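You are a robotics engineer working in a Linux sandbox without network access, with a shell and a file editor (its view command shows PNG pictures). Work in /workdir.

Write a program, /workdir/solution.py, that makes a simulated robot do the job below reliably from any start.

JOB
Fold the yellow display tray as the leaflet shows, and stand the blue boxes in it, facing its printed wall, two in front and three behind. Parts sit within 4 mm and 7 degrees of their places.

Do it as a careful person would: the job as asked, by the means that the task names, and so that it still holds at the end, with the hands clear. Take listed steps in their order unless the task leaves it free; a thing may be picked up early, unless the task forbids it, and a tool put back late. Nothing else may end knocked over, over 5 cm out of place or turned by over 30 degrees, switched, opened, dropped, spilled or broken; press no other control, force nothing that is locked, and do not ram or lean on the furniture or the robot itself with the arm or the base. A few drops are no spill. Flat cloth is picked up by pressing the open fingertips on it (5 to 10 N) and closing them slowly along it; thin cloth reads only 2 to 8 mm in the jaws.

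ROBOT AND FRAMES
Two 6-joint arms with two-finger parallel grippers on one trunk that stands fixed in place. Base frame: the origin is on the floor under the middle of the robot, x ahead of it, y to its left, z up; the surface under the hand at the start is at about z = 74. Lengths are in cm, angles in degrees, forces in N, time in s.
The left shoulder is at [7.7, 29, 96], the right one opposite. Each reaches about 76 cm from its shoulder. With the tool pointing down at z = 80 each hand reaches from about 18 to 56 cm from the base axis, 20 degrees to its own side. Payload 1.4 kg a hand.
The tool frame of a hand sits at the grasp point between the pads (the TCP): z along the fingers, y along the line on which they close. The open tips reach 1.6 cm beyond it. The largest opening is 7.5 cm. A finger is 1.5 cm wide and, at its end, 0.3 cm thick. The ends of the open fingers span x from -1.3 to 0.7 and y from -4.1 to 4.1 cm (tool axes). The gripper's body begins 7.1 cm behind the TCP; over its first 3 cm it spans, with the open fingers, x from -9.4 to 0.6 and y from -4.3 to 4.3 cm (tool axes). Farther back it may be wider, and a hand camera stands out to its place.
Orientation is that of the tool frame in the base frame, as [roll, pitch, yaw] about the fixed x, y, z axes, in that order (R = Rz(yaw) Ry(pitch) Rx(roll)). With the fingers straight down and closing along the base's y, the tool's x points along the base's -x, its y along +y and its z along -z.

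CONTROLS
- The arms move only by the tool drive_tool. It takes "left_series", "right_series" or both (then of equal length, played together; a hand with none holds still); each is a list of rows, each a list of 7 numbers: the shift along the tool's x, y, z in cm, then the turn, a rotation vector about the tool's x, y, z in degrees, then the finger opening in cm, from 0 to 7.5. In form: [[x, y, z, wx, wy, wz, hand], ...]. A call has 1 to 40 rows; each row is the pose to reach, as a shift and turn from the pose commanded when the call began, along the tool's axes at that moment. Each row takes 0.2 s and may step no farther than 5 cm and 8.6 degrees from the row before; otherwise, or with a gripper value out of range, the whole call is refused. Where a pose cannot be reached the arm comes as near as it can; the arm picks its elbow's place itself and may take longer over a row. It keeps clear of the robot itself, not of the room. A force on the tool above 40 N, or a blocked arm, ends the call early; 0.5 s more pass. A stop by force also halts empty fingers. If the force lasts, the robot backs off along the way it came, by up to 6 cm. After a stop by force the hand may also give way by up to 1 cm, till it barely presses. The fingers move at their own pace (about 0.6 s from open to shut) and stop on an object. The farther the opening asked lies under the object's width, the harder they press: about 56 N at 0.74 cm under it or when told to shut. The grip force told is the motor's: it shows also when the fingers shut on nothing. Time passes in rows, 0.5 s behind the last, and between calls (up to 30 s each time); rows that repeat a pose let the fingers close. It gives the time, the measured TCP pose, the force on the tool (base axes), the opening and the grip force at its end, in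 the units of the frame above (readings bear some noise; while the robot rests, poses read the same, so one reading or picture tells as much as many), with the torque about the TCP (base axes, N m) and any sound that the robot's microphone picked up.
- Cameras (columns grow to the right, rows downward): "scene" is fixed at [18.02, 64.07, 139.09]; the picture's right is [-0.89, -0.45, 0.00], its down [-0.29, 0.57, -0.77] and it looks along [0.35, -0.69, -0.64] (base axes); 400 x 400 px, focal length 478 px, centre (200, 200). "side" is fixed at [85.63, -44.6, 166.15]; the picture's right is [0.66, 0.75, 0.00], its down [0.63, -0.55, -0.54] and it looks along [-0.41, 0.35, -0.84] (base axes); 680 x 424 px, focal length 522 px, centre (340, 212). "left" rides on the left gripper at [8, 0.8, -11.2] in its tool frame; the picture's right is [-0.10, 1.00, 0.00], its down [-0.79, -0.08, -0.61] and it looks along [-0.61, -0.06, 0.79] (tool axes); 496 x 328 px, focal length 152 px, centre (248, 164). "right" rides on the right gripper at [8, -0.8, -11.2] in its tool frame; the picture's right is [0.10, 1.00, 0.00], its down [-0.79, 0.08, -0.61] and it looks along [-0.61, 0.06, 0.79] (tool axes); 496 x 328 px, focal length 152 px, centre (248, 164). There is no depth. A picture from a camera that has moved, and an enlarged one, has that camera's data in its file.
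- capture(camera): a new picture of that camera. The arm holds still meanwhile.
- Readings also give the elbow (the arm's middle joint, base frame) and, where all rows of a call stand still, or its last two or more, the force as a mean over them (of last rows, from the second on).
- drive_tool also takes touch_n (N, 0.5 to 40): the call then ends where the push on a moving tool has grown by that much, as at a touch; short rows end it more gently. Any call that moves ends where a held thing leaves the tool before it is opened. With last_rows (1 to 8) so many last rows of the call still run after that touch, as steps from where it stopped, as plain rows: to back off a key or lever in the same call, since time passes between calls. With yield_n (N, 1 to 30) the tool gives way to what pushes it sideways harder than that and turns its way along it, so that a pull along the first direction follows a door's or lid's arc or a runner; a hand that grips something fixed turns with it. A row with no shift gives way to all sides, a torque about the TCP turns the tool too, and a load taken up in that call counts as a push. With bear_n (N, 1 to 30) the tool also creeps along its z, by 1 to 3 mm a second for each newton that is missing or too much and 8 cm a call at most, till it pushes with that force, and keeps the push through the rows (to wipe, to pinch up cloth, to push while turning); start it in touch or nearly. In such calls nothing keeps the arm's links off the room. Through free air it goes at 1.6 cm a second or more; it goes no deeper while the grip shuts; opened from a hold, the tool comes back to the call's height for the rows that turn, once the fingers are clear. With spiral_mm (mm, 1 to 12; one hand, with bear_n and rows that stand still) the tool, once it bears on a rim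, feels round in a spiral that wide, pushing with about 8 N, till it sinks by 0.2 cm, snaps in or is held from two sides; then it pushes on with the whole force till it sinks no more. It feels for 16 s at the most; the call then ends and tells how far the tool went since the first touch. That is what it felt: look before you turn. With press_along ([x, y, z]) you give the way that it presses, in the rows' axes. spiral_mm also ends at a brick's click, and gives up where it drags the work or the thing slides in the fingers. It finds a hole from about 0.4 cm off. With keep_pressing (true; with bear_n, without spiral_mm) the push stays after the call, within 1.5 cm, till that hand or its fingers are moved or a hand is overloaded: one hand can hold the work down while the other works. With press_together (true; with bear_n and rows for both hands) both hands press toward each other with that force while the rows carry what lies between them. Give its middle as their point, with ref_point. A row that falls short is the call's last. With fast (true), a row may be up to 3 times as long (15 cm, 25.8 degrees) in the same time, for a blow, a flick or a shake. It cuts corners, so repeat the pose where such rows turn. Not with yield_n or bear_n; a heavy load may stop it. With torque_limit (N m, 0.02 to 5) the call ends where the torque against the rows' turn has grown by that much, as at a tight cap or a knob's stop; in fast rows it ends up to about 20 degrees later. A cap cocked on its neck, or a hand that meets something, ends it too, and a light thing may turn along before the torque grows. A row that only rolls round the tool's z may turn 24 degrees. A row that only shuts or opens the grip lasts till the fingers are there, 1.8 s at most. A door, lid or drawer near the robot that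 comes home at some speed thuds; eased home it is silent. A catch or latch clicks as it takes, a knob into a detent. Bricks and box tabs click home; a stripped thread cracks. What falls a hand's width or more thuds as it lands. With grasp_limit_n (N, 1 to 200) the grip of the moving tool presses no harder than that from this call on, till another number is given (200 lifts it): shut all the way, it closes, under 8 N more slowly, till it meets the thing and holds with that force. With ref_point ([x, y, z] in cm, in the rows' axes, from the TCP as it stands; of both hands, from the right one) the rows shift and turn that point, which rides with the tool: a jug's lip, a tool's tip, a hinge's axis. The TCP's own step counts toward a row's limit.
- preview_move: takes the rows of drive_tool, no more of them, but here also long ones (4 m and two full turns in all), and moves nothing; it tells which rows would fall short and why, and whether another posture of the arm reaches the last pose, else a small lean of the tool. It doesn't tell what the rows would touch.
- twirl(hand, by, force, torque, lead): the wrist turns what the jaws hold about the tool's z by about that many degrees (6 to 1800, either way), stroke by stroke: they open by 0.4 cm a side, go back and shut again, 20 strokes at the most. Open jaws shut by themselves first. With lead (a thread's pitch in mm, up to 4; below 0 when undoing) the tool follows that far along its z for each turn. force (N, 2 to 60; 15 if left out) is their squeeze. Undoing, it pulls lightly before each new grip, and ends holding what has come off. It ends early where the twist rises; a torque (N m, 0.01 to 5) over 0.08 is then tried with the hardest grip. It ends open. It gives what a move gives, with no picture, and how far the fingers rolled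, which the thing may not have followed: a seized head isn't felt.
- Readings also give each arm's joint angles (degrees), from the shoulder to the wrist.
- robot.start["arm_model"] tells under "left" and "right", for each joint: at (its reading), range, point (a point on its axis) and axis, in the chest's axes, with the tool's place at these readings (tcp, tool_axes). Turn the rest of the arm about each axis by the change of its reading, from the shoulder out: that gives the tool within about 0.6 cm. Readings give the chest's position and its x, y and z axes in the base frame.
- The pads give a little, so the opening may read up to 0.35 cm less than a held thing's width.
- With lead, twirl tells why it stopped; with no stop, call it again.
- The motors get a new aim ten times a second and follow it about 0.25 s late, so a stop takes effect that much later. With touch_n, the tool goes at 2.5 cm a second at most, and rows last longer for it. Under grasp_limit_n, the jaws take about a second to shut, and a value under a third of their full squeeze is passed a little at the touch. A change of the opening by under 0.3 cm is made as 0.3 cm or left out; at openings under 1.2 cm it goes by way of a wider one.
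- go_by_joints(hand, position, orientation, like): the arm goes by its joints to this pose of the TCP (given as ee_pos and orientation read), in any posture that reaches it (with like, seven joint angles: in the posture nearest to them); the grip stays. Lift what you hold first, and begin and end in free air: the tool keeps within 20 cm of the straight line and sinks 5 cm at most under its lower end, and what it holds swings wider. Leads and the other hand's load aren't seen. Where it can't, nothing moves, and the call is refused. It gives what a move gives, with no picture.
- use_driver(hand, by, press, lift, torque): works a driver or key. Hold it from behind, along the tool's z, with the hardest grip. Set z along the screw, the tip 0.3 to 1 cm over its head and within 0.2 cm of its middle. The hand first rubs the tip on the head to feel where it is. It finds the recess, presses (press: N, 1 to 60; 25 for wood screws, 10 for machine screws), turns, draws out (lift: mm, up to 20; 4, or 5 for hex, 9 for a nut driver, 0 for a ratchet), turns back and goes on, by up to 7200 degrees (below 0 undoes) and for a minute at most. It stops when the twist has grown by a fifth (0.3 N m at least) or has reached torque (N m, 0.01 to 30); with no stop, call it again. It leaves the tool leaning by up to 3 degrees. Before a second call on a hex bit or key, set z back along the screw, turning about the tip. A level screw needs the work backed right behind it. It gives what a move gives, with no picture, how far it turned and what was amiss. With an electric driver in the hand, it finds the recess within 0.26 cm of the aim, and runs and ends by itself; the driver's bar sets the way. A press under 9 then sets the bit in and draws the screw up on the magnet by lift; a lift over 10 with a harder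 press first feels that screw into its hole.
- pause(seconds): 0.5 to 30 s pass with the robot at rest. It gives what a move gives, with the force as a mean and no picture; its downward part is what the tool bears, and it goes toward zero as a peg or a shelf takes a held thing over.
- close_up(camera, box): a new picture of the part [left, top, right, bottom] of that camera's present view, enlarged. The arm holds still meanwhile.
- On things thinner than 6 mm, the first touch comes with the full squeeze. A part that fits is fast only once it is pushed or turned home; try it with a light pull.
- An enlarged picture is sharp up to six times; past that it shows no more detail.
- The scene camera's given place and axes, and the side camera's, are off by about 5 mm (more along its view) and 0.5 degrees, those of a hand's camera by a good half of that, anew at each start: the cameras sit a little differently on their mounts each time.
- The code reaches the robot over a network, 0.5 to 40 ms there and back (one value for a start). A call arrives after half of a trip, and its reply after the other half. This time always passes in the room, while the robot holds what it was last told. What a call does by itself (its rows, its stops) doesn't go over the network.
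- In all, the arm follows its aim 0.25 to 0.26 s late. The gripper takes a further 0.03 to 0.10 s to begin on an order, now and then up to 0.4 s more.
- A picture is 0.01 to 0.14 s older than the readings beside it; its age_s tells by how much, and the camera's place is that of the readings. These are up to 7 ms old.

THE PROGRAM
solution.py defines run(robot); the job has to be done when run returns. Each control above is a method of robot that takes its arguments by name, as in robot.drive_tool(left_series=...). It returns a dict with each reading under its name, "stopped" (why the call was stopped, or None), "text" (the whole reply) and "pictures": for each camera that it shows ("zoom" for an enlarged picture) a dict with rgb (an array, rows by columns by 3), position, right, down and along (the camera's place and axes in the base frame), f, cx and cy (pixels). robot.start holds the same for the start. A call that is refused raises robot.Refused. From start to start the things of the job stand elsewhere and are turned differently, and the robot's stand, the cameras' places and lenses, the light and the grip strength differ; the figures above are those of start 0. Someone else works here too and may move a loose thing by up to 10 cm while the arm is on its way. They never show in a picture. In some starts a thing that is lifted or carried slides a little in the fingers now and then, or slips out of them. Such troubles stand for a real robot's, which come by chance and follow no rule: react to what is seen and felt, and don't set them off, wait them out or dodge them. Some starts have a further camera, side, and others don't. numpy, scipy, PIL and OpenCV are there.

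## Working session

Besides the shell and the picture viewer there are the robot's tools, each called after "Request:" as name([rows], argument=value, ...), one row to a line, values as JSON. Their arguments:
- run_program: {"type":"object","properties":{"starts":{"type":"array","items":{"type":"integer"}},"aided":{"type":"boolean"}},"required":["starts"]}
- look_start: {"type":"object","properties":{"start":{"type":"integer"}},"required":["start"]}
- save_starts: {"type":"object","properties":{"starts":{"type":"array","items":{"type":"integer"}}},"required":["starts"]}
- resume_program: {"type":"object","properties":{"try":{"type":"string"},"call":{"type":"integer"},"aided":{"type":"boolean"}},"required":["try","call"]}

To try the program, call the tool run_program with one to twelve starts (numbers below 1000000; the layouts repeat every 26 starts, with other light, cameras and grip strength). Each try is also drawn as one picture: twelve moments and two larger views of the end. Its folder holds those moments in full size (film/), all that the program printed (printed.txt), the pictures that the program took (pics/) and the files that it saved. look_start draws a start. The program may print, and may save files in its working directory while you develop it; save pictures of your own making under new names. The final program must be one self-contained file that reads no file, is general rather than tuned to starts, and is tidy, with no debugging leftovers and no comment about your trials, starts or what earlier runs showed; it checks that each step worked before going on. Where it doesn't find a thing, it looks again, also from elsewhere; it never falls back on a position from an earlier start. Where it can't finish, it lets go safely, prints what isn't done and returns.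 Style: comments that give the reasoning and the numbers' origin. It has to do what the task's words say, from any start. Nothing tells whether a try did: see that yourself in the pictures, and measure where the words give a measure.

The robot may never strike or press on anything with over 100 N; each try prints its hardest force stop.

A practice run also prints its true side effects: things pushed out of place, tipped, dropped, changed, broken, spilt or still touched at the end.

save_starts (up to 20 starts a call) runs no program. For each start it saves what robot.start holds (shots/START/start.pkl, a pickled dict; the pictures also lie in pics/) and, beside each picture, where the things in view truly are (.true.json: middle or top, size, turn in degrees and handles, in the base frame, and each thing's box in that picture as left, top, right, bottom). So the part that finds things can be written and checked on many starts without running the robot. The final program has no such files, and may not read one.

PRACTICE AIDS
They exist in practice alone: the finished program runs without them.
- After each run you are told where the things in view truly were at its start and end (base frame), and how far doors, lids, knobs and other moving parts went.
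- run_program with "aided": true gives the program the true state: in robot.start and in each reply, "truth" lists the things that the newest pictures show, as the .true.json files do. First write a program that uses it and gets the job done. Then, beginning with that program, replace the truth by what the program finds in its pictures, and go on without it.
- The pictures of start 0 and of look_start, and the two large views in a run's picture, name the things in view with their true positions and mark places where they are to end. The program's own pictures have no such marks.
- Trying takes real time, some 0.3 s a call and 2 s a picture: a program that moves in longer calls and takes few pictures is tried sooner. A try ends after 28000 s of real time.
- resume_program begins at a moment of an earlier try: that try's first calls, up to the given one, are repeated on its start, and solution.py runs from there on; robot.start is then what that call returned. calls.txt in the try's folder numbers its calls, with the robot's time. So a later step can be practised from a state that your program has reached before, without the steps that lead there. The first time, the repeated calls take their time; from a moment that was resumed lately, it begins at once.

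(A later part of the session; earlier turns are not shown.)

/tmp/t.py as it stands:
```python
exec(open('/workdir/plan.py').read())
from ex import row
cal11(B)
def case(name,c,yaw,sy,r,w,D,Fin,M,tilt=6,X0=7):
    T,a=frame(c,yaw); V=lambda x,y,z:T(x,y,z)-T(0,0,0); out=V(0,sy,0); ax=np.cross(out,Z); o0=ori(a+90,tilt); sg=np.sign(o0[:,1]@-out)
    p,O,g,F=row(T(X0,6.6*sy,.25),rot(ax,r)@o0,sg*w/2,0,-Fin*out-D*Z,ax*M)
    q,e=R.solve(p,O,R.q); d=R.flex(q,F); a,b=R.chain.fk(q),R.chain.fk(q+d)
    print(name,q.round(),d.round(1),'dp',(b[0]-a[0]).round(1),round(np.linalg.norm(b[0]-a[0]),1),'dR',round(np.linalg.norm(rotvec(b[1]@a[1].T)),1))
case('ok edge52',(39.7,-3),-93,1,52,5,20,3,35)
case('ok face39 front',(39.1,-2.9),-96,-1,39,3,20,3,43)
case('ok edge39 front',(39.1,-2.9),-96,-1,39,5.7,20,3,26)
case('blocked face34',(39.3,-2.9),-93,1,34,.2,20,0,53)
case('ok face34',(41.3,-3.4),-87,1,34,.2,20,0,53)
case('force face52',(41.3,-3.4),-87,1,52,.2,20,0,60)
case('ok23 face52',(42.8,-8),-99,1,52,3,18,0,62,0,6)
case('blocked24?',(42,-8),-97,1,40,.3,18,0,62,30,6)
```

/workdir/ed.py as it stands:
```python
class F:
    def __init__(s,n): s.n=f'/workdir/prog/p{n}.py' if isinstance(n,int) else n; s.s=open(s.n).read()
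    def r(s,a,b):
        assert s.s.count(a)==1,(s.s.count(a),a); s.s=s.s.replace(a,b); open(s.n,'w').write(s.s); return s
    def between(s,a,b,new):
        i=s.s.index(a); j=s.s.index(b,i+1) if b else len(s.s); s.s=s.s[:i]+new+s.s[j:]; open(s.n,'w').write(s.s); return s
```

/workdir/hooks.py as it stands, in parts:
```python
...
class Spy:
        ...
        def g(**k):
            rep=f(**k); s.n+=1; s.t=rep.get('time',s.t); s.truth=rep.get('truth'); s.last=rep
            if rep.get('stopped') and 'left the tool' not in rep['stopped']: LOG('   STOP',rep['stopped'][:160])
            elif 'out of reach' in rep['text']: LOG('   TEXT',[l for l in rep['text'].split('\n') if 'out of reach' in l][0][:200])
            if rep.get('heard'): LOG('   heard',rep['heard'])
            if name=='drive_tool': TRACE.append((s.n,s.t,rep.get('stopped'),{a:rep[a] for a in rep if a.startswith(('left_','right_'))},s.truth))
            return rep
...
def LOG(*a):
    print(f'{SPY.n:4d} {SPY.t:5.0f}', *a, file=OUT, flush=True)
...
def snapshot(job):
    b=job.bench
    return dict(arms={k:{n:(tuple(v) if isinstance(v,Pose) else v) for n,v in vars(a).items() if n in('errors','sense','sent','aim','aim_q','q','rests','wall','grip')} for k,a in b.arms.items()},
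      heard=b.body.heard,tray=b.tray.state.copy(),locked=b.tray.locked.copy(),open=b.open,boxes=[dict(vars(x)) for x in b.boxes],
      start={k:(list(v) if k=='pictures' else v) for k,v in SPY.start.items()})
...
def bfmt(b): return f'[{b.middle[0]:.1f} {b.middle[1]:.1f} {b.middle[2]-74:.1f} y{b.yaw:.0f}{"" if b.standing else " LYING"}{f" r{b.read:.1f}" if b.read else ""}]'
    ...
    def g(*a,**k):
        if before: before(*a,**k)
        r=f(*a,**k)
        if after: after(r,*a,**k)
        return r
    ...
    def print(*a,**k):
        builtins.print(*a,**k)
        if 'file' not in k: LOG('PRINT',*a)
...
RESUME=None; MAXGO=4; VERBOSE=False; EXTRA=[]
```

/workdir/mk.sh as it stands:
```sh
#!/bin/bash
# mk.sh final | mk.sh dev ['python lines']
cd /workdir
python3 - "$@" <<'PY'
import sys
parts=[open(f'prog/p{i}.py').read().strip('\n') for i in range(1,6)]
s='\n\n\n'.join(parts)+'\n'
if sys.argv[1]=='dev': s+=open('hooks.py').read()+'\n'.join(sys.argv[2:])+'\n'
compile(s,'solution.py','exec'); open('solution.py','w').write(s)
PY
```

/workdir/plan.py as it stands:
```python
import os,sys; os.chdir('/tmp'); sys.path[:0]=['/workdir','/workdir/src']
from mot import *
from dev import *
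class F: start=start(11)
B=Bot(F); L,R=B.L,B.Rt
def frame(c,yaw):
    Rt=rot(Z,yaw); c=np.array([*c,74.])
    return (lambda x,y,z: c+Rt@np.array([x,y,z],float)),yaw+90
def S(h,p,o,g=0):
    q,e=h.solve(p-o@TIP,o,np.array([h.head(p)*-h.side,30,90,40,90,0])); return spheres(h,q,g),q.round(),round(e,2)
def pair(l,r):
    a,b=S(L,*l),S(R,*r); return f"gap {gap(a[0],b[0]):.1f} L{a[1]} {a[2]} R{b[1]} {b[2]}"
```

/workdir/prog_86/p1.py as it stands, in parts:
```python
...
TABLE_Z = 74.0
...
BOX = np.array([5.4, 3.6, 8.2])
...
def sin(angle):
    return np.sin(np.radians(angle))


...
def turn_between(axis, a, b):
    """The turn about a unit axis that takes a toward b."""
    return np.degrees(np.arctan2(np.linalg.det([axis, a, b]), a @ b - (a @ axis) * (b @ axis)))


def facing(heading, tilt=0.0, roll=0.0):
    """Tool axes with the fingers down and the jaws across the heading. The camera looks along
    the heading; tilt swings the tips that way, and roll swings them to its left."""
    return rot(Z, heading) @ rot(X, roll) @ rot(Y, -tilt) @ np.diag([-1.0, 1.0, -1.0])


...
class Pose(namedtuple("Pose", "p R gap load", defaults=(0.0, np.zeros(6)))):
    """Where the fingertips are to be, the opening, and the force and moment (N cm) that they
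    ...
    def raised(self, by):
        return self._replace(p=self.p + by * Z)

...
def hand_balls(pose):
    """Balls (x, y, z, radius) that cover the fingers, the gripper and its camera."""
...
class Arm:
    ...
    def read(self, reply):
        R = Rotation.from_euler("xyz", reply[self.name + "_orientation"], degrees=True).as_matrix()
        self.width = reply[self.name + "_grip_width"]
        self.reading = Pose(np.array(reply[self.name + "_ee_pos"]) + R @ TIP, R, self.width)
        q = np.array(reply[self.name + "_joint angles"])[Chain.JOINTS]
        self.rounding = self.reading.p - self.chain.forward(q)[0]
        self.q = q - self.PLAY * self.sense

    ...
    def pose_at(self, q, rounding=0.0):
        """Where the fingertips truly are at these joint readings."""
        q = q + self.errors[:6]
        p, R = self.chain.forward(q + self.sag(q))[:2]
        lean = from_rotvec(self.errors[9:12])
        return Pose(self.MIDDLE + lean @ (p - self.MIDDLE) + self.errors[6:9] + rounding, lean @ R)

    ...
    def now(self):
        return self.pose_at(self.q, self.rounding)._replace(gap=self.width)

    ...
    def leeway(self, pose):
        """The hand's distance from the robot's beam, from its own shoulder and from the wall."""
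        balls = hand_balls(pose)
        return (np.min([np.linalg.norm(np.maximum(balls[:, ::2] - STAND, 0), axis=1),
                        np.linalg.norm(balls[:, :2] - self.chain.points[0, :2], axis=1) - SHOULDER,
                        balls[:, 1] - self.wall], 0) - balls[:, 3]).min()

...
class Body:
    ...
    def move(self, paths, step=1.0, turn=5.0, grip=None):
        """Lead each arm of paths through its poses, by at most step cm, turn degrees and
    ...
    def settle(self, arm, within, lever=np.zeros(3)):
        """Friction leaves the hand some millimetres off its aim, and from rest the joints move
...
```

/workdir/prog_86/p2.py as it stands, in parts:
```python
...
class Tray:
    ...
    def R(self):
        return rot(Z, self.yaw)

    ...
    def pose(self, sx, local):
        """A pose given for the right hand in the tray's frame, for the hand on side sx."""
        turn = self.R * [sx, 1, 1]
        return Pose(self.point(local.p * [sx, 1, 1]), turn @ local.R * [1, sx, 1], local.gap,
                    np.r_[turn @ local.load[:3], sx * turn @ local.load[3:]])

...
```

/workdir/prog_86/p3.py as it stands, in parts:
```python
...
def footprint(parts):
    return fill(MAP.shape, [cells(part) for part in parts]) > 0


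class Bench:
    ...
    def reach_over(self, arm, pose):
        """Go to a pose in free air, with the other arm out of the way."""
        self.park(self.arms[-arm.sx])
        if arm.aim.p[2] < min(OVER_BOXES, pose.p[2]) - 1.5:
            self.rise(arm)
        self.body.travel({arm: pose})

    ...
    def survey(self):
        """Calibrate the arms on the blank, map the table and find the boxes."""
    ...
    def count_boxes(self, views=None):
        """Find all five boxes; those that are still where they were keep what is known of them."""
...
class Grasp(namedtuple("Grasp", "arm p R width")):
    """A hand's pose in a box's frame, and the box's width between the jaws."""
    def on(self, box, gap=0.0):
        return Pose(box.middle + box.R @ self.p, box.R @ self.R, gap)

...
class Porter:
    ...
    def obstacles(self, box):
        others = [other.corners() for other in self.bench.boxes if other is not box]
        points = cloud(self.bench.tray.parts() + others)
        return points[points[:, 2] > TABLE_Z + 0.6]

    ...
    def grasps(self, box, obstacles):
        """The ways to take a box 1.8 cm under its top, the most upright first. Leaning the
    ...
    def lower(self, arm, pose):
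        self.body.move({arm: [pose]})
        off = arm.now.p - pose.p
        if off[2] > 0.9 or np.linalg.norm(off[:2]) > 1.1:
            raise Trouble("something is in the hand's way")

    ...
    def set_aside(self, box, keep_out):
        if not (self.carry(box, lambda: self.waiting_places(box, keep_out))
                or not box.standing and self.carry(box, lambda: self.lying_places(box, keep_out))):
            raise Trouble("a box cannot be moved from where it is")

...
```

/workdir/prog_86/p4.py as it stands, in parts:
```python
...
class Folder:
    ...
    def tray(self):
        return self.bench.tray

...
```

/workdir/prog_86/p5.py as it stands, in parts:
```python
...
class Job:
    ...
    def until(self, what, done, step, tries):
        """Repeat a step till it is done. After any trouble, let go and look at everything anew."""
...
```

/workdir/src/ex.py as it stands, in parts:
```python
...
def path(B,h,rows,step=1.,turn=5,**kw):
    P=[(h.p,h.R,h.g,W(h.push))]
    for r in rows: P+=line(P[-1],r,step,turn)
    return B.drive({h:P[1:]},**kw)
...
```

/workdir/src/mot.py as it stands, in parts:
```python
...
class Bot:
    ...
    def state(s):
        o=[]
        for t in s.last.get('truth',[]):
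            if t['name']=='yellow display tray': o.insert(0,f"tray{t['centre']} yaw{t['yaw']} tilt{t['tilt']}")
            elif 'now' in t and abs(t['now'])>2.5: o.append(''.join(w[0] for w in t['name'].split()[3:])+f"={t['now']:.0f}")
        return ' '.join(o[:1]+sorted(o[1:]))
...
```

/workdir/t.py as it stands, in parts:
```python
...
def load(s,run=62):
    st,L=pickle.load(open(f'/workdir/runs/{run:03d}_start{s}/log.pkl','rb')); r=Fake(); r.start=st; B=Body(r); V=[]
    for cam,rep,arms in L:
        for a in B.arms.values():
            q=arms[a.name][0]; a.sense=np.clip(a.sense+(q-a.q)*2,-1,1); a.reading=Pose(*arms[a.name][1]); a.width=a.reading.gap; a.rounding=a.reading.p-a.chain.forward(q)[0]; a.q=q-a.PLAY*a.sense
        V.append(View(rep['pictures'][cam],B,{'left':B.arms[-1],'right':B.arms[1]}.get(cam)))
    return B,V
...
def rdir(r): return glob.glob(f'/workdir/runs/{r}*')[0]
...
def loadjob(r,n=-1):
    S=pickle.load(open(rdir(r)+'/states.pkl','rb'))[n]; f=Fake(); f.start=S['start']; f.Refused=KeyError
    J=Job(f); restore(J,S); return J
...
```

```bash
cd /workdir; export OMP_NUM_THREADS=1 OPENBLAS_NUM_THREADS=1; cat > t26.py <<'E'
"""hand vs nearest true box in base frame: t26.py RUN a b [sx]"""
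from t import *
r,a,b=sys.argv[1],int(sys.argv[2]),int(sys.argv[3]); sx=int(sys.argv[4]) if len(sys.argv)>4 else 1
VV,F,TR=pickle.load(open(rdir(r)+'/views.pkl','rb')); J=loadjob(r); arm=J.bench.arms[sx]
K={k[0]:k for k in pickle.load(open(rdir(r)+'/states.pkl','rb'))['track'] if k[1]==sx}
for n,t,stop,rep,T in TR:
    if a<=n<=b:
        arm.sense*=0; arm.read(rep); h=arm.now; B=[x for x in T or [] if x['name'].startswith('cis')]
        x=min(B,key=lambda x:np.linalg.norm(h.p-x['centre'])) if B else None
        print(n,h.p.round(1),f'tilt {np.degrees(np.arccos(-h.R[2,2])):.0f} w{arm.width:.2f}', 'lag',(h.p-arm.pose_at(K[n][2]).p).round(1) if n in K else '-', np.round(rep[arm.name+'_wrist_force']).astype(int), x and (x['centre'],x['yaw'],x.get('tilt')),(stop or '')[:30])
E
python3 t26.py 086_start58 479 497; echo; python3 t26.py 086_start59 552 560; python3 t26.py 086_start59 580 596
```

```text
479 [ 67.3 -29.8  85.8] tilt 43 w7.45 lag [0.5 0.4 0.3] [-7 -1  0] ([67.5, -28.4, 78.1], -135.0, 0) 
481 [ 67.1 -29.6  83.8] tilt 42 w7.45 lag [0.3 0.3 0.3] [4 1 1] ([67.5, -28.4, 78.1], -135.0, 0) 
482 [ 66.4 -30.1  82.4] tilt 41 w7.45 lag [-0.5 -0.1 -1. ] [10  1  0] ([67.5, -28.4, 78.1], -135.0, 0) 
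483 [ 66.9 -29.9  82.7] tilt 42 w7.45 lag [-0.   0.1 -0.8] [12  1 -1] ([67.5, -28.4, 78.1], -135.0, 0) 
484 [ 67.  -29.8  84.4] tilt 42 w7.45 lag [0.1 0.2 0.9] [3 1 0] ([67.5, -28.4, 78.1], -135.0, 0) 
485 [ 66.9 -29.9  83.6] tilt 42 w7.45 lag [0.  0.1 0.2] [10  2  0] ([67.5, -28.4, 78.1], -135.0, 0) 
486 [ 66.7 -29.7  79.5] tilt 42 w7.45 lag [-0.2  0.3 -0.2] [ 3 -1  0] ([67.5, -28.4, 78.1], -135.0, 0) 
487 [ 66.9 -29.7  79.9] tilt 43 w5.40 lag [-0.   0.3  0.2] [-4 -2  0] ([67.6, -28.4, 78.1], -135.0, 0) 
488 [ 67.2 -29.7  84.4] tilt 43 w5.40 lag - [-1 -1 -1] ([67.9, -28.3, 82.5], -135.0, 1) 
489 [ 52.8 -31.   82.9] tilt 42 w5.40 lag - [ 3  0 -1] ([53.9, -29.6, 80.9], -179.0, 1) 
491 [ 53.3 -30.   83.5] tilt 42 w5.40 lag - [-8 -3 -1] ([54.5, -28.6, 81.7], -179.0, 1) 
492 [ 67.1 -30.   83.8] tilt 43 w5.40 lag - [-13  -2  -1] ([67.8, -28.2, 82.0], -135.0, 1) 
493 [ 67.  -29.6  83.8] tilt 43 w6.59 lag [-0.1  0.2 -0. ] [8 1 0] ([65.9, -29.2, 78.1], -136.0, 0) 
494 [ 66.9 -29.5  84.1] tilt 43 w6.59 lag [-0.1  0.2  0.4] [13  3  0] ([65.9, -29.2, 78.1], -136.0, 0) 
495 [ 67.  -29.5  86.3] tilt 44 w6.59 lag [0.  0.3 0.9] [-12  -3  -1] ([65.9, -29.2, 78.1], -136.0, 0) 
496 [ 29.8 -38.   92. ] tilt 1 w0.00 lag [-0.2  0.   0. ] [3 1 0] ([33.1, -43.5, 78.1], 153.0, 0) 
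497 [ 36.1 -27.9  91.9] tilt 0 w0.00 lag [ 0.1  0.1 -0.1] [-4 -1 -1] ([33.1, -43.5, 78.1], 153.0, 0) 

552 [ 29.7 -38.1  92. ] tilt 1 w0.00 lag - [1 0 0] ([39.0, -7.7, 78.4], -96.0, 0) 
553 [ 67.7 -24.5  85.6] tilt 42 w7.51 lag [0.3 0.3 0.1] [-8 -1  0] ([66.5, -24.7, 78.1], 67.0, 0) 
555 [ 66.7 -24.6  82.5] tilt 41 w7.51 lag [-0.3  0.2 -0.9] [ 6  1 -1] ([66.5, -24.7, 78.1], 67.0, 0) 
556 [ 67.  -24.6  83.7] tilt 43 w7.51 lag [-0.   0.2  0.2] [2 0 1] ([66.5, -24.7, 78.1], 67.0, 0) 
557 [ 67.2 -24.5  80.7] tilt 43 w7.51 lag [0.2 0.2 1. ] [6 1 1] ([66.5, -24.7, 78.1], 67.0, 0) 
558 [ 67.  -24.5  80.7] tilt 43 w7.51 lag [-0.2  0.3 -0. ] [ 6  0 -2] ([66.5, -24.7, 78.1], 67.0, 0) 
559 [ 67.  -24.4  81.2] tilt 43 w7.51 lag [-0.   0.2  0.5] [ 7  2 -1] ([66.5, -24.7, 78.1], 67.0, 0) 
560 [ 67.  -24.4  86.1] tilt 44 w7.51 lag [0.  0.3 0.6] [ 4  0 -2] ([66.5, -24.7, 78.1], 67.0, 0) 
580 [ 66.9 -25.1  85.1] tilt 42 w7.51 lag [-0.2 -0.3 -0.4] [5 1 0] ([66.5, -24.7, 78.1], 67.0, 0) 
582 [ 67.4 -25.   83.8] tilt 42 w7.51 lag [ 0.2 -0.2  0.3] [1 0 2] ([66.5, -24.7, 78.1], 67.0, 0) 
583 [ 67.3 -24.8  83.5] tilt 42 w7.51 lag [ 0. -0.  0.] [0 1 1] ([66.5, -24.7, 78.1], 67.0, 0) 
584 [ 67.2 -24.8  79.5] tilt 42 w7.51 lag [-0.1 -0.  -0.1] [-4  1  1] ([66.5, -24.7, 78.1], 67.0, 0) 
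585 [ 67.  -24.7  79. ] tilt 41 w5.40 lag [-0.2  0.  -0.6] [-2  0  1] ([66.6, -24.6, 78.1], 68.0, 0) 
586 [ 66.8 -24.8  82.2] tilt 41 w5.40 lag - [-1  0 -3] ([66.3, -24.6, 81.1], 68.0, 1) 
587 [ 52.8 -25.3  82.8] tilt 42 w5.40 lag - [-6  2 -1] ([52.8, -25.8, 81.6], -176.0, 1) 
589 [ 52.9 -26.   82.7] tilt 42 w5.40 lag - [-4  2 -1] ([52.9, -26.5, 81.6], -176.0, 1) 
590 [ 53.  -26.   79.6] tilt 42 w5.40 lag - [-3  0  1] ([53.1, -26.6, 78.5], -176.0, 1) 
591 [ 53.1 -26.1  79.5] tilt 42 w7.47 lag - [2 0 1] ([53.2, -26.6, 78.1], -177.0, 0) 
592 [ 53.  -26.1  85.3] tilt 42 w7.47 lag [-0.  -0.2 -0.2] [ 8 -2 -1] ([53.2, -26.6, 78.1], -177.0, 0) 
594 [ 53.5 -25.6  85.3] tilt 15 w7.47 lag [-0.   0.1 -0.2] [5 0 1] ([53.2, -26.6, 78.1], -177.0, 0) 
596 [ 53.9 -26.5  83.7] tilt 16 w5.77 lag [ 0.2 -0.1  0.5] [-1  0  2] ([53.2, -26.6, 78.1], -177.0, 0) 
```

```bash
cd /workdir; export OMP_NUM_THREADS=1 OPENBLAS_NUM_THREADS=1; python3 - <<'E'
import sys; sys.path.insert(0,'/workdir')
from ed import F
F(1).r('''    def solve(self, pose):
''','''    @property
    def blocked(self):
        """Whether the hand stays farther over or beside its aim than friction leaves it, which is
        up to 1.3 degrees at the shoulder."""
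        off = self.now.p - self.aim.p
        slack = sin(1.3) * max(40, np.linalg.norm((self.aim.p - self.chain.points[0])[:2]))
        return off[2] > slack or np.linalg.norm(off[:2]) > slack + 0.2

    def solve(self, pose):
''')
f=F(3)
f.r('''        off = arm.now.p - pose.p
        if off[2] > 0.9 or np.linalg.norm(off[:2]) > 1.1:
''','''        if arm.blocked:
''')
f.r('''        for height, within in ((arm.aim.p[2] - pose.p[2] - 0.2, 0.35), (0.25, 0.08)):
            self.lower(arm, pose.raised(height))
            self.body.settle(arm, within if inside else 3 * within, foot)
''','''        self.body.move({arm: [pose.raised(arm.aim.p[2] - pose.p[2] - 0.2)]})
        self.body.settle(arm, 0.35 if inside else 1.0, foot)
        self.lower(arm, pose.raised(0.25))
        self.body.settle(arm, 0.08 if inside else 0.25, foot)
''')
F(5).r('''                while arm.holds_box and arm.aim.p[2] > max(TABLE_Z + 1, arm.now.p[2] - 0.7):
                    bench.body.move({arm: [arm.aim.raised(-0.8)]}, step=0.5)
''','''                while arm.holds_box and arm.aim.p[2] > TABLE_Z + 1:
                    height = arm.now.p[2]
                    bench.body.move({arm: [arm.aim.raised(-0.6)]}, step=0.3)
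                    if arm.blocked and arm.now.p[2] > height - 0.3:
                        break
''')
E
ls runs | grep 075; grep -n "" runs/075_start12/out.txt | sed -n '/^[0-9]*: 5[89]/,$p' | cut -c1-200 | head -20; python3 -c "
import pickle
S=pickle.load(open('runs/075_start12/states.pkl','rb')); print([k for k in S if k!='track'][-8:]); print(S[-1]['arms'][1].keys(), S[-1]['boxes'][0].keys())"
```

```text
075_start10
075_start12
075_start3
075_start6
80: 597  1052    v115 FAIL (35.4 -3.3 -95.8) W 89 89 E 89 89 89 89 R 89 89 89 L 89 89 89 | d [0.1 1.2 1.2]
81: 597  1052        true (35.3 -4.5 -97.0) W 89 89 E 90 - 90 90 R 90 89 - L 90 89 91
82: 607  1074 boxes [36.4 -44.3 4.1 y155 r4.5] [54.0 35.8 4.1 y27 r4.0] [35.2 39.8 2.7 y-1 LYING] [38.6 -3.9 4.1 y-93 r3.3] [38.0 -10.6 4.1 y-98 r2.9]
83: 609  1077    v120 measure True [0.03 3.11] -0.3 r4.3 true [0.01 2.98] -0.6
84: 609  1077    v120 measure True [6.98 3.13] -1.7 r3.9 true [6.96 3.08] -0.6
85: 609  1077 carry [37.9 -10.7 4.1 y-97 r3.9]
86: 612  1086    v121 measure True [6.63 3.16] -0.9 r4.5 true [6.95 3.08] -0.5
87: 628  1107    v123 FAIL (35.4 -3.4 -95.1) W 89 89 E 89 89 89 89 R 89 89 89 L 89 89 89 | d [0.1 1.1 1.9]
88: 628  1107        true (35.3 -4.5 -97.0) W 89 89 E - 90 - 90 R 90 89 90 L 90 89 91
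89: 637  1124    v123 measure True [-0.01  3.09] -1.1 r5.3 true [0.02 2.99] -0.6
90: 637  1124    v123 measure True [6.9  2.83] -1.0 r5.5 true [7.09 2.9 ] 0.4
91: 637  1124 carry [37.6 -10.6 4.3 y-96 r5.5]
92: 640  1132    v128 measure True [6.81 2.99] -0.3 r6.5 true [7.08 2.9 ] 0.5
93: 646  1143    v129 held right w3.6 t0 [-0.17  0.   -0.33] [-0.   -5.87 -0.  ] err [-0.12  0.1   0.25] true tilt 0
94: 659  1153    settle 0.08 7 [-0.03 -0.08  0.57] -> [ 0.08 -0.31  0.24]
95: 663  1160    v130 measure True [0.03 3.08] -1.6 r6.2 true [0.02 2.98] -1.6
96: 663  1160    v130 measure True [7.41 2.93] 3.2 r7.5 true [7.49 2.95] 4.4
97: 663  1160 carry [37.6 -11.0 4.3 y-92 r7.5]
98: 665  1164    v131 measure True [7.4  3.06] 4.0 r8.3 true [7.49 2.95] 4.5
99: 671  1174    v132 held right w3.6 t0 [-0.11  0.   -0.26] [-0.   -5.85  0.  ] err [-0.09  0.13  0.22] true tilt 0
[698, 723, 775, 787, 812, 836, 898, -1]
dict_keys(['errors', 'sense', 'q', 'sent', 'aim', 'aim_q']) dict_keys(['middle', 'R', 'share', 'looks', 'placings', 'read'])
```

```bash
cd /workdir; export OMP_NUM_THREADS=1 OPENBLAS_NUM_THREADS=1; cat t13.py; grep -l "left the tool\|not in the jaws" runs/07[5-9]*/out.txt runs/08*/out.txt; for r in 084_start29 085_start56 075_start12; do echo == $r; grep -B3 -A3 "PRINT.*\(left the tool\|not in the jaws\)" runs/$r/out.txt | cut -c1-210; done
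```

```text
from t import *
def slips(r):
    VV,F,TR=pickle.load(open(rdir(r)+'/views.pkl','rb')); J=loadjob(r); out=[]; holds=0
    for sx,arm in J.bench.arms.items():
        ref=None
        for n,t,stop,rep,T in TR:
            B=[x for x in T or [] if x['name'].startswith('cis')]
            if arm.name+'_ee_pos' not in rep or not B: continue
            arm.sense*=0; arm.read(rep); h=arm.now
            x=min(B,key=lambda x:np.linalg.norm(x['centre']-h.p)); d=x['centre']-h.p
            held=rep[arm.name+'_grip_force']>4 and arm.width>3 and np.linalg.norm(d)<6
            if stop and ref is not None: out.append(f'{n} STOP {stop[:70]} w{arm.width}')
            if not held: ref=None; continue
            holds+=ref is None
            if ref is not None and (abs(d[2]-ref[0])>0.45 or abs(x.get('tilt',0)-ref[1])>12): out.append(f"{n} {arm.name[0]} dz {d[2]-ref[0]:.1f} tilt {ref[1]}->{x.get('tilt')} bottom {x['centre'][2]-78.1:.1f}")
            ref=(d[2],x.get('tilt',0))
    print(r,holds,'holds:','; '.join(out))
if __name__=='__main__':
    for pat in sys.argv[1:]:
        for d in sorted(glob.glob(f'runs/{pat}*/views.pkl')):
            try: slips(d.split('/')[1])
            except Exception as e: print(d,repr(e)[:60])
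runs/075_start10/out.txt
runs/078_start20/out.txt
runs/084_start29/out.txt
runs/085_start33/out.txt
runs/085_start56/out.txt
== 084_start29
  38    51 slide_home
  38    51 carry [40.4 -23.5 4.1 y-91 r0.4]
  52    77 carry [32.0 -21.2 4.1 y-92 r3.9]
  60    97 PRINT creasing an end flap: stopped in row 10 (right hand): the held thing left the tool; the commanded pose is now the measured one; looking again
  60    97 LET GO
  77   124 boxes [65.2 30.0 4.1 y-98 r3.4] [56.3 -25.3 4.1 y-67 r0.9] [51.6 -36.8 4.1 y171 r2.4] [45.3 34.8 4.1 y-71 r3.0] [31.6 -25.4 4.1 y-111 r0.5]
  85   134 slide_home
== 085_start56
  38    52 boxes [69.9 -21.3 4.1 y-88 r1.7] [42.9 -31.1 4.1 y-117 r3.5] [49.2 34.9 4.1 y-70 r3.1] [33.6 -24.8 4.1 y-74 r3.6] [33.8 27.0 4.1 y-77 r3.0]
  38    52 slide_home
  38    52 carry [33.8 27.0 4.1 y-77 r3.0]
  45    70 PRINT creasing an end flap: stopped in row 1 (left hand): the held thing left the tool; the commanded pose is now the measured one; looking again
  45    70 LET GO
  62    98 boxes [69.9 -21.3 4.1 y-88 r1.7] [42.9 -31.1 4.1 y-117 r3.5] [49.2 34.9 4.1 y-70 r3.1] [33.6 -24.8 4.1 y-74 r3.6] [34.1 26.4 4.1 y-80 r1.6]
  70   108 slide_home
  70   108 carry [34.1 26.4 4.1 y-80 r1.6]
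  84   132 carry [33.6 -24.8 4.1 y-74 r3.6]
  92   148 PRINT creasing an end flap: stopped in row 5 (right hand): the held thing left the tool; the commanded pose is now the measured one; looking again
  92   148 LET GO
 109   177 boxes [69.9 -21.3 4.1 y-88 r1.7] [42.9 -31.1 4.1 y-117 r3.5] [49.2 34.9 4.1 y-70 r3.1] [33.6 -24.8 4.1 y-74 r4.6] [28.8 29.7 4.1 y-1 r3.2]
 117   188 slide_home
== 075_start12
```

```bash
cd /workdir; cat > topple.py <<'E'
def run_(self):
    b=self.bench
    if not RESUME:
        b.survey(); rng=np.random.default_rng(int(b.tray.state[0]))
        for sx,arm in b.arms.items():
            box=min(b.boxes,key=lambda x:abs(np.linalg.norm((x.middle-arm.chain.points[0])[:2])-34))
            d=box.R[:,int(rng.random()<.7)]*rng.choice([-1,1])
            R=facing(turn_between(Z,X,box.middle-arm.chain.points[0])); c=box.middle+3.0*Z
            b.reach_over(arm,Pose(c-4.3*d+5*Z,R)); b.body.move({arm:[Pose(c-4.3*d,R),Pose(c+3.0*d,R),Pose(c+3*d+6*Z,R)]})
        b.count_boxes()
    def step():
        STATES.setdefault(SPY.n,snapshot(self))
        self.porter.set_aside(next(x for x in b.boxes if not x.standing),footprint([]))
        LOG('TRUE',[(t['centre'],t['yaw'],t.get('tilt')) for t in SPY.truth if t['name'].startswith('cis')])
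    self.until('standing up',lambda:all(x.standing for x in b.boxes),step,7); b.count_boxes()
Job.run=run_
E
./mk.sh dev 'VERBOSE=True' "$(cat topple.py)"
```

```text
(no output)
```

Request:
run_program(starts=[1,2,3,4], aided=true)

```text
start 1: the program ran to its end; ended at 249 s after 146 calls; force stops 0; side effects: none; picture: runs/087_start1/film.png
truly, at the start (base frame, cm): yellow display tray middle [47.0, 3.7, 74.1], turned -101.0 degrees; cistern block box middle [37.1, 22.8, 78.1], turned 41.0 degrees; cistern block box middle [50.3, 31.1, 78.1], turned -17.0 degrees; cistern block box middle [39.3, -25.6, 78.1], turned -124.0 degrees; cistern block box middle [47.9, -28.9, 78.1], turned -101.0 degrees; cistern block box middle [60.4, -25.0, 78.1], turned 83.0 degrees; yellow display tray left front ear middle [40.6, 19.4, 74.1], turned to 0.0 degrees (shut 90.0, open 0.0); yellow display tray right front ear middle [35.0, -8.2, 74.1], turned to 0.0 degrees (shut 90.0, open 0.0); yellow display tray right inner wall middle [43.0, -15.8, 74.1], turned to 0.0 degrees (shut 90.0, open 0.0); yellow display tray right wall top middle [43.6, -12.9, 74.1], turned to 0.0 degrees (shut 90.0, open 0.0); yellow display tray front wall middle [37.6, 5.6, 74.1], turned to 0.0 degrees (shut 90.0, open 0.0); yellow display tray right outer wall middle [44.2, -10.0, 74.1], turned to 0.0 degrees (shut 90.0, open 0.0); yellow display tray left outer wall middle [49.8, 17.5, 74.1], turned to 0.0 degrees (shut 90.0, open 0.0); yellow display tray left wall top middle [50.4, 20.4, 74.1], turned to 0.0 degrees (shut 90.0, open 0.0); yellow display tray left inner wall middle [51.0, 23.3, 74.1], turned to 0.0 degrees (shut 90.0, open 0.0); yellow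 display tray right back ear middle [53.5, -11.9, 74.1], turned to 0.0 degrees (shut 90.0, open 0.0)
truly, at the end (base frame, cm): yellow display tray middle [47.3, 4.2, 74.2], turned -102.0 degrees; cistern block box middle [41.3, 18.9, 76.1], turned 53.0 degrees; cistern block box middle [50.3, 31.1, 78.1], turned -17.0 degrees; cistern block box middle [42.5, -20.7, 78.1], turned -112.0 degrees; cistern block box middle [47.9, -28.9, 78.1], turned -101.0 degrees; cistern block box middle [60.4, -25.0, 78.1], turned 83.0 degrees; yellow display tray left front ear middle [41.0, 19.9, 74.2], turned to -0.0 degrees (shut 90.0, open 0.0); yellow display tray right back ear middle [53.6, -11.5, 74.2], turned to 0.1 degrees (shut 90.0, open 0.0); yellow display tray right inner wall middle [43.2, -15.3, 74.2], turned to 0.0 degrees (shut 90.0, open 0.0); yellow display tray right wall top middle [43.8, -12.4, 74.2], turned to 0.0 degrees (shut 90.0, open 0.0); yellow display tray front wall middle [37.9, 6.2, 74.2], turned to 0.0 degrees (shut 90.0, open 0.0); yellow display tray right outer wall middle [44.4, -9.5, 74.2], turned to 0.0 degrees (shut 90.0, open 0.0); yellow display tray left outer wall middle [50.2, 17.9, 74.1], turned to -0.0 degrees (shut 90.0, open 0.0); yellow display tray left wall top middle [50.8, 20.8, 74.1], turned to 0.0 degrees (shut 90.0, open 0.0); yellow display tray left inner wall middle [51.4, 23.7, 74.1], turned to 0.0 degrees (shut 90.0, open 0.0); yellow display tray right front ear middle [35.2, -7.6, 74.2], turned to 0.0 degrees (shut 90.0, open 0.0)
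truly, parts that move: yellow display tray left front ear turns from 90 (shut) to 0 (open) degrees: 0 at the start, 0 to 0 on the way, -0 at the end; yellow display tray right front ear turns from 90 (shut) to 0 (open) degrees: 0 at the start, 0 to 0 on the way, 0 at the end; yellow display tray right inner wall turns from 90 (shut) to 0 (open) degrees: 0 at the start, 0 to 0 on the way, 0 at the end; yellow display tray right wall top turns from 90 (shut) to 0 (open) degrees: 0 at the start, 0 to 0 on the way, 0 at the end; yellow display tray front wall turns from 90 (shut) to 0 (open) degrees: 0 at the start, 0 to 0 on the way, 0 at the end; yellow display tray right outer wall turns from 90 (shut) to 0 (open) degrees: 0 at the start, 0 to 0 on the way, 0 at the end; yellow display tray left outer wall turns from 90 (shut) to 0 (open) degrees: 0 at the start, 0 to 0 on the way, -0 at the end; yellow display tray left wall top turns from 90 (shut) to 0 (open) degrees: 0 at the start, 0 to 0 on the way, 0 at the end
standing up: a box cannot be moved from where it is; looking again
standing up: a box cannot be moved from where it is; looking again
standing up: a box cannot be moved from where it is; looking again
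standing up: a box cannot be moved from where it is; looking again
standing up: a box cannot be moved from where it is; looking again

start 2: the program ran to its end; ended at 250 s after 146 calls; force stops 0; side effects: none; picture: runs/087_start2/film.png
truly, at the start (base frame, cm): yellow display tray middle [47.4, 6.4, 74.1], turned -108.0 degrees; cistern block box middle [36.1, 28.5, 78.1], turned -69.0 degrees; cistern block box middle [52.4, 39.1, 78.1], turned -106.0 degrees; cistern block box middle [41.1, -24.3, 78.1], turned 109.0 degrees; cistern block box middle [50.0, -22.3, 78.1], turned 97.0 degrees; cistern block box middle [67.0, -24.0, 78.1], turned -60.0 degrees; yellow display tray front wall middle [38.3, 9.4, 74.1], turned to 0.0 degrees (shut 90.0, open 0.0); yellow display tray left front ear middle [42.8, 22.7, 74.1], turned to 0.0 degrees (shut 90.0, open 0.0); yellow display tray right front ear middle [34.0, -4.0, 74.1], turned to 0.0 degrees (shut 90.0, open 0.0); yellow display tray left outer wall middle [51.8, 19.6, 74.1], turned to 0.0 degrees (shut 90.0, open 0.0); yellow display tray left wall top middle [52.7, 22.5, 74.1], turned to 0.0 degrees (shut 90.0, open 0.0); yellow display tray left inner wall middle [53.6, 25.3, 74.1], turned to 0.0 degrees (shut 90.0, open 0.0); yellow display tray right outer wall middle [43.0, -6.9, 74.1], turned to 0.0 degrees (shut 90.0, open 0.0); yellow display tray right wall top middle [42.0, -9.8, 74.1], turned to 0.0 degrees (shut 90.0, open 0.0); yellow display tray back wall middle [56.5, 3.3, 74.1], turned to 0.0 degrees (shut 90.0, open 0.0); yellow display tray left back ear middle [60.8, 16.7, 74.1], turned to 0.0 degrees (shut 90.0, open 0.0)
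truly, at the end (base frame, cm): yellow display tray middle [47.4, 6.4, 74.1], turned -108.0 degrees; cistern block box middle [37.2, 23.0, 78.1], turned -89.0 degrees; cistern block box middle [52.4, 39.1, 78.1], turned -106.0 degrees; cistern block box middle [35.3, -26.2, 75.8], turned 108.0 degrees; cistern block box middle [50.0, -22.3, 78.1], turned 97.0 degrees; cistern block box middle [67.0, -24.0, 78.1], turned -60.0 degrees; yellow display tray front wall middle [38.3, 9.4, 74.1], turned to 0.0 degrees (shut 90.0, open 0.0); yellow display tray left front ear middle [42.8, 22.7, 74.1], turned to 0.0 degrees (shut 90.0, open 0.0); yellow display tray right back ear middle [51.9, -10.0, 74.1], turned to 0.0 degrees (shut 90.0, open 0.0); yellow display tray right inner wall middle [41.1, -12.6, 74.1], turned to 0.0 degrees (shut 90.0, open 0.0); yellow display tray right wall top middle [42.0, -9.8, 74.1], turned to 0.0 degrees (shut 90.0, open 0.0); yellow display tray right outer wall middle [43.0, -6.9, 74.1], turned to 0.0 degrees (shut 90.0, open 0.0); yellow display tray left outer wall middle [51.8, 19.6, 74.1], turned to 0.0 degrees (shut 90.0, open 0.0); yellow display tray left wall top middle [52.7, 22.5, 74.1], turned to 0.0 degrees (shut 90.0, open 0.0); yellow display tray left inner wall middle [53.6, 25.3, 74.1], turned to 0.0 degrees (shut 90.0, open 0.0); yellow display tray right front ear middle [34.0, -4.0, 74.1], turned to 0.0 degrees (shut 90.0, open 0.0)
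truly, parts that move: yellow display tray front wall turns from 90 (shut) to 0 (open) degrees: 0 at the start, 0 to 0 on the way, 0 at the end; yellow display tray left front ear turns from 90 (shut) to 0 (open) degrees: 0 at the start, 0 to 0 on the way, 0 at the end; yellow display tray right front ear turns from 90 (shut) to 0 (open) degrees: 0 at the start, 0 to 0 on the way, 0 at the end; yellow display tray left outer wall turns from 90 (shut) to 0 (open) degrees: 0 at the start, 0 to 0 on the way, 0 at the end; yellow display tray left wall top turns from 90 (shut) to 0 (open) degrees: 0 at the start, 0 to 0 on the way, 0 at the end; yellow display tray left inner wall turns from 90 (shut) to 0 (open) degrees: 0 at the start, 0 to 0 on the way, 0 at the end; yellow display tray right outer wall turns from 90 (shut) to 0 (open) degrees: 0 at the start, 0 to 0 on the way, 0 at the end; yellow display tray right wall top turns from 90 (shut) to 0 (open) degrees: 0 at the start, 0 to 0 on the way, 0 at the end
standing up: a box cannot be moved from where it is; looking again
standing up: a box cannot be moved from where it is; looking again
standing up: a box cannot be moved from where it is; looking again
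standing up: a box cannot be moved from where it is; looking again
standing up: a box cannot be moved from where it is; looking again

start 3: the program ran to its end; ended at 247 s after 146 calls; force stops 0; side effects: none; picture: runs/087_start3/film.png
truly, at the start (base frame, cm): yellow display tray middle [51.3, 6.8, 74.1], turned -95.0 degrees; cistern block box middle [45.1, 34.7, 78.1], turned -70.0 degrees; cistern block box middle [64.8, 29.8, 78.1], turned -99.0 degrees; cistern block box middle [31.7, -21.3, 78.1], turned -93.0 degrees; cistern block box middle [40.1, -23.6, 78.1], turned -92.0 degrees; cistern block box middle [55.9, -25.4, 78.1], turned -69.0 degrees; yellow display tray left front ear middle [43.2, 21.7, 74.1], turned to 0.0 degrees (shut 90.0, open 0.0); yellow display tray left wall top middle [52.8, 23.8, 74.1], turned to 0.0 degrees (shut 90.0, open 0.0); yellow display tray left outer wall middle [52.5, 20.8, 74.1], turned to 0.0 degrees (shut 90.0, open 0.0); yellow display tray left inner wall middle [53.1, 26.7, 74.1], turned to 0.0 degrees (shut 90.0, open 0.0); yellow display tray front wall middle [41.8, 7.7, 74.1], turned to 0.0 degrees (shut 90.0, open 0.0); yellow display tray left back ear middle [61.9, 20.0, 74.1], turned to 0.0 degrees (shut 90.0, open 0.0); yellow display tray back wall middle [60.8, 6.0, 74.1], turned to 0.0 degrees (shut 90.0, open 0.0); yellow display tray right front ear middle [40.6, -6.3, 74.1], turned to 0.0 degrees (shut 90.0, open 0.0); yellow display tray right outer wall middle [50.0, -7.1, 74.1], turned to 0.0 degrees (shut 90.0, open 0.0); yellow display tray right wall top middle [49.8, -10.1, 74.1], turned to 0.0 degrees (shut 90.0, open 0.0)
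truly, at the end (base frame, cm): yellow display tray middle [51.3, 6.8, 74.1], turned -95.0 degrees; cistern block box middle [39.5, 32.7, 75.8], turned -71.0 degrees; cistern block box middle [64.8, 29.8, 78.1], turned -99.0 degrees; cistern block box middle [31.7, -21.3, 78.1], turned -93.0 degrees; cistern block box middle [40.5, -29.5, 78.1], turned -80.0 degrees; cistern block box middle [55.9, -25.4, 78.1], turned -69.0 degrees; yellow display tray right inner wall middle [49.5, -13.0, 74.1], turned to 0.0 degrees (shut 90.0, open 0.0); yellow display tray right wall top middle [49.8, -10.1, 74.1], turned to 0.0 degrees (shut 90.0, open 0.0); yellow display tray left front ear middle [43.2, 21.7, 74.1], turned to 0.0 degrees (shut 90.0, open 0.0); yellow display tray front wall middle [41.8, 7.7, 74.1], turned to 0.0 degrees (shut 90.0, open 0.0); yellow display tray right outer wall middle [50.0, -7.1, 74.1], turned to 0.0 degrees (shut 90.0, open 0.0); yellow display tray right front ear middle [40.6, -6.3, 74.1], turned to 0.0 degrees (shut 90.0, open 0.0); yellow display tray right back ear middle [59.4, -8.0, 74.1], turned to 0.0 degrees (shut 90.0, open 0.0); yellow display tray left outer wall middle [52.5, 20.8, 74.1], turned to 0.0 degrees (shut 90.0, open 0.0); yellow display tray left wall top middle [52.8, 23.8, 74.1], turned to 0.0 degrees (shut 90.0, open 0.0); yellow display tray left inner wall middle [53.1, 26.7, 74.1], turned to 0.0 degrees (shut 90.0, open 0.0)
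truly, parts that move: yellow display tray left front ear turns from 90 (shut) to 0 (open) degrees: 0 at the start, 0 to 0 on the way, 0 at the end; yellow display tray left wall top turns from 90 (shut) to 0 (open) degrees: 0 at the start, 0 to 0 on the way, 0 at the end; yellow display tray left outer wall turns from 90 (shut) to 0 (open) degrees: 0 at the start, 0 to 0 on the way, 0 at the end; yellow display tray left inner wall turns from 90 (shut) to 0 (open) degrees: 0 at the start, 0 to 0 on the way, 0 at the end; yellow display tray front wall turns from 90 (shut) to 0 (open) degrees: 0 at the start, 0 to 0 on the way, 0 at the end; yellow display tray left back ear turns from 90 (shut) to 0 (open) degrees: 0 at the start, 0 to 0 on the way, 0 at the end; yellow display tray back wall turns from 90 (shut) to 0 (open) degrees: 0 at the start, 0 to 0 on the way, 0 at the end; yellow display tray right front ear turns from 90 (shut) to 0 (open) degrees: 0 at the start, 0 to 0 on the way, 0 at the end
standing up: a box cannot be moved from where it is; looking again
standing up: a box cannot be moved from where it is; looking again
standing up: a box cannot be moved from where it is; looking again
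standing up: a box cannot be moved from where it is; looking again
standing up: a box cannot be moved from where it is; looking again

start 4: the program ran to its end; ended at 245 s after 146 calls; force stops 0; side effects: none; picture: runs/087_start4/film.png
truly, at the start (base frame, cm): yellow display tray middle [50.0, 5.4, 74.1], turned -74.0 degrees; cistern block box middle [34.2, 26.5, 78.1], turned -78.0 degrees; cistern block box middle [49.7, 34.3, 78.1], turned -71.0 degrees; cistern block box middle [33.3, -25.1, 78.1], turned -75.0 degrees; cistern block box middle [42.5, -31.6, 78.1], turned -117.0 degrees; cistern block box middle [69.7, -22.1, 78.1], turned -88.0 degrees; yellow display tray right front ear middle [45.0, -10.8, 74.1], turned to 0.0 degrees (shut 90.0, open 0.0); yellow display tray front wall middle [40.9, 2.7, 74.1], turned to 0.0 degrees (shut 90.0, open 0.0); yellow display tray left front ear middle [37.0, 16.2, 74.1], turned to 0.0 degrees (shut 90.0, open 0.0); yellow display tray right outer wall middle [54.0, -8.0, 74.1], turned to 0.0 degrees (shut 90.0, open 0.0); yellow display tray right wall top middle [54.9, -10.9, 74.1], turned to 0.0 degrees (shut 90.0, open 0.0); yellow display tray left inner wall middle [44.4, 24.5, 74.1], turned to 0.0 degrees (shut 90.0, open 0.0); yellow display tray left wall top middle [45.2, 21.7, 74.1], turned to 0.0 degrees (shut 90.0, open 0.0); yellow display tray right inner wall middle [55.7, -13.7, 74.1], turned to 0.0 degrees (shut 90.0, open 0.0); yellow display tray left outer wall middle [46.1, 18.8, 74.1], turned to 0.0 degrees (shut 90.0, open 0.0); yellow display tray right back ear middle [63.1, -5.4, 74.1], turned to 0.0 degrees (shut 90.0, open 0.0)
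truly, at the end (base frame, cm): yellow display tray middle [50.1, 5.4, 74.2], turned -74.0 degrees; cistern block box middle [40.9, 28.7, 76.0], turned -79.0 degrees; cistern block box middle [49.7, 34.3, 78.1], turned -71.0 degrees; cistern block box middle [33.3, -25.1, 78.1], turned -75.0 degrees; cistern block box middle [48.0, -34.4, 75.8], turned -117.0 degrees; cistern block box middle [69.7, -22.1, 78.1], turned -88.0 degrees; yellow display tray left front ear middle [37.1, 16.2, 74.2], turned to 0.0 degrees (shut 90.0, open 0.0); yellow display tray right inner wall middle [55.7, -13.7, 74.2], turned to 0.0 degrees (shut 90.0, open 0.0); yellow display tray right front ear middle [45.0, -10.8, 74.2], turned to 0.1 degrees (shut 90.0, open 0.0); yellow display tray right wall top middle [54.9, -10.9, 74.2], turned to 0.0 degrees (shut 90.0, open 0.0); yellow display tray left outer wall middle [46.1, 18.8, 74.2], turned to 0.0 degrees (shut 90.0, open 0.0); yellow display tray left wall top middle [45.3, 21.7, 74.2], turned to -0.0 degrees (shut 90.0, open 0.0); yellow display tray right outer wall middle [54.0, -8.1, 74.2], turned to 0.0 degrees (shut 90.0, open 0.0); yellow display tray left inner wall middle [44.5, 24.5, 74.2], turned to -0.0 degrees (shut 90.0, open 0.0); yellow display tray front wall middle [40.9, 2.7, 74.1], turned to -0.0 degrees (shut 90.0, open 0.0); yellow display tray right back ear middle [63.1, -5.5, 74.2], turned to 0.0 degrees (shut 90.0, open 0.0)
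truly, parts that move: yellow display tray right front ear turns from 90 (shut) to 0 (open) degrees: 0 at the start, 0 to 0.1 on the way, 0.1 at the end; yellow display tray front wall turns from 90 (shut) to 0 (open) degrees: 0 at the start, 0 to 0 on the way, -0 at the end; yellow display tray left front ear turns from 90 (shut) to 0 (open) degrees: 0 at the start, 0 to 0 on the way, 0 at the end; yellow display tray right outer wall turns from 90 (shut) to 0 (open) degrees: 0 at the start, 0 to 0 on the way, 0 at the end; yellow display tray right wall top turns from 90 (shut) to 0 (open) degrees: 0 at the start, 0 to 0 on the way, 0 at the end; yellow display tray left inner wall turns from 90 (shut) to 0 (open) degrees: 0 at the start, 0 to 0 on the way, -0 at the end; yellow display tray left wall top turns from 90 (shut) to 0 (open) degrees: 0 at the start, 0 to 0 on the way, -0 at the end; yellow display tray right inner wall turns from 90 (shut) to 0 (open) degrees: 0 at the start, 0 to 0 on the way, 0 at the end
standing up: a box cannot be moved from where it is; looking again
standing up: a box cannot be moved from where it is; looking again
standing up: a box cannot be moved from where it is; looking again
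standing up: a box cannot be moved from where it is; looking again
standing up: a box cannot be moved from where it is; looking again
```

```bash
cd /workdir; export OMP_NUM_THREADS=1 OPENBLAS_NUM_THREADS=1; cat > /tmp/a.py <<'E'
import sys; sys.path.insert(0,'/workdir')
from t import *
for s in (1,2,3,4):
    J=loadjob(f'087_start{s}'); b=J.bench; P=J.porter
    VV,F,TR=pickle.load(open(rdir(f'087_start{s}')+'/views.pkl','rb'))
    print(s,[k for k in pickle.load(open(rdir(f'087_start{s}')+'/states.pkl','rb'))][:2],[{k:v for k,v in x.items() if k not in('name','box','size')} for x in TR[-3][4] if x['name'].startswith('cis') and x['centre'][2]<77.5])
    for x in b.boxes:
        if not x.standing:
            ob=P.obstacles(x); G=P.grasps(x,ob)
            print('  ',bfmt(x),'top',x.R[:,2].round(2),'up',x.R[2].round(1),[(g.arm.name[0],round(np.degrees(np.arccos(-g.R[2,2]))),g.width) for g in G])
            for tilt in (60,90,120):
              for turn in (90,270):
                R=facing(turn,tilt); g=Grasp(b.arms[1 if x.middle[1]<0 else -1],(BOX[2]/2-1.8)*Z+R[:,2],R,5.4); p=g.on(x,7.5); B=hand_balls(p)
                if p.R[2,2]<0: print('      ',tilt,turn,'low',round((B[:,2]-B[:,3]).min()-74,2),'room',round(g.arm.solve(p)[1]),round(g.arm.leeway(p),1),'obs',round((cdist(B[:,:3],ob).min(1)-B[:,3]).min(),1))
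E
python3 /tmp/a.py | sed 's/np.float64//g'
```

```text
1 ['track', 58] [{'centre': [41.3, 18.9, 76.1], 'yaw': 53.0, 'tilt': 90, 'foot_top_z': [74.3, 77.9]}]
   [40.7 18.5 1.8 y-129 LYING] top [-0.78  0.63 -0.  ] up [-0.  1. -0.] []
       60 270 low 0.87 room -36 10.5 obs 0.6
       90 270 low 0.8 room -40 13.3 obs 0.6
       120 270 low 0.87 room -48 17.8 obs 0.7
2 ['track', 58] [{'centre': [35.3, -26.2, 75.8], 'yaw': 108.0, 'tilt': 90, 'foot_top_z': [74.0, 77.6]}]
   [33.7 -26.3 1.8 y-72 LYING] top [-0.95 -0.31 -0.  ] up [ 0.  1. -0.] []
       60 270 low 0.87 room -45 1.0 obs 14.6
       90 270 low 0.8 room -50 5.4 obs 7.6
       120 270 low 0.87 room -56 10.9 obs 0.6
3 ['track', 58] [{'centre': [39.5, 32.7, 75.8], 'yaw': -71.0, 'tilt': 90, 'foot_top_z': [74.0, 77.6]}]
   [39.9 32.7 1.8 y-71 LYING] top [-0.94 -0.33  0.  ] up [0. 1. 0.] []
       60 270 low 0.87 room -40 7.3 obs 23.3
       90 270 low 0.8 room -44 11.6 obs 17.3
       120 270 low 0.87 room -50 17.1 obs 12.0
4 ['track', 58] [{'centre': [40.9, 28.7, 76.0], 'yaw': -79.0, 'tilt': 90, 'foot_top_z': [74.0, 77.9]}, {'centre': [48.0, -34.4, 75.8], 'yaw': -117.0, 'tilt': 90, 'foot_top_z': [74.0, 77.6]}]
   [48.0 -33.9 1.8 y-116 LYING] top [-0.9   0.44 -0.  ] up [-0.  1. -0.] []
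       60 270 low 0.87 room -35 16.0 obs -1.7
       90 270 low 0.8 room -38 19.0 obs 2.9
       120 270 low 0.87 room -45 16.7 obs 9.2
   [40.4 29.1 1.8 y-78 LYING] top [-0.98 -0.2   0.  ] up [0. 1. 0.] []
       60 270 low 0.87 room -43 7.3 obs 9.3
       90 270 low 0.8 room -47 12.1 obs 4.4
       120 270 low 0.87 room -52 17.7 obs -0.7
```

```bash
cd /workdir; export OMP_NUM_THREADS=1 OPENBLAS_NUM_THREADS=1; python3 t13.py 075 076 077 078 079 080 084 085 086 | grep -v "holds: $" | cut -c1-330; sed -n '/def flap_height/,+3p' prog/p4.py >/dev/null
```

```text
075_start12 18 holds: 480 r dz -0.5 tilt 9->4 bottom 1.3; 847 STOP stopped in row 9 (right hand): the held thing left the tool; the comma w0.0; 551 l dz -1.0 tilt 0->41 bottom 6.0
076_start13 19 holds: 677 r dz -1.5 tilt 0->7 bottom 8.9
076_start16 4 holds: 46 r dz -0.8 tilt 0->2 bottom 2.5
079_start16 7 holds: 620 r dz -0.8 tilt 1->2 bottom 11.4
080_start22 14 holds: 409 r dz -2.7 tilt 0->2 bottom 0.9
084_start23 14 holds: 72 STOP stopped in row 25 (right hand): the arm was blocked (hand on something w5.39; 360 STOP stopped in row 13 (right hand): the arm was blocked (forearm on someth w3.6
084_start25 12 holds: 590 r dz 0.5 tilt 0->1 bottom 13.0; 510 l dz -0.6 tilt 1->3 bottom 11.4
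084_start26 15 holds: 508 l dz -0.5 tilt 1->1 bottom 11.2
084_start29 11 holds: 60 STOP stopped in row 10 (right hand): the held thing left the tool; the comm w1.78
084_start30 6 holds: 108 r dz -0.5 tilt 0->2 bottom 3.0
085_start38 14 holds: 421 r dz -0.5 tilt 0->2 bottom 8.8
085_start56 19 holds: 92 STOP stopped in row 5 (right hand): the held thing left the tool; the comma w2.16
```

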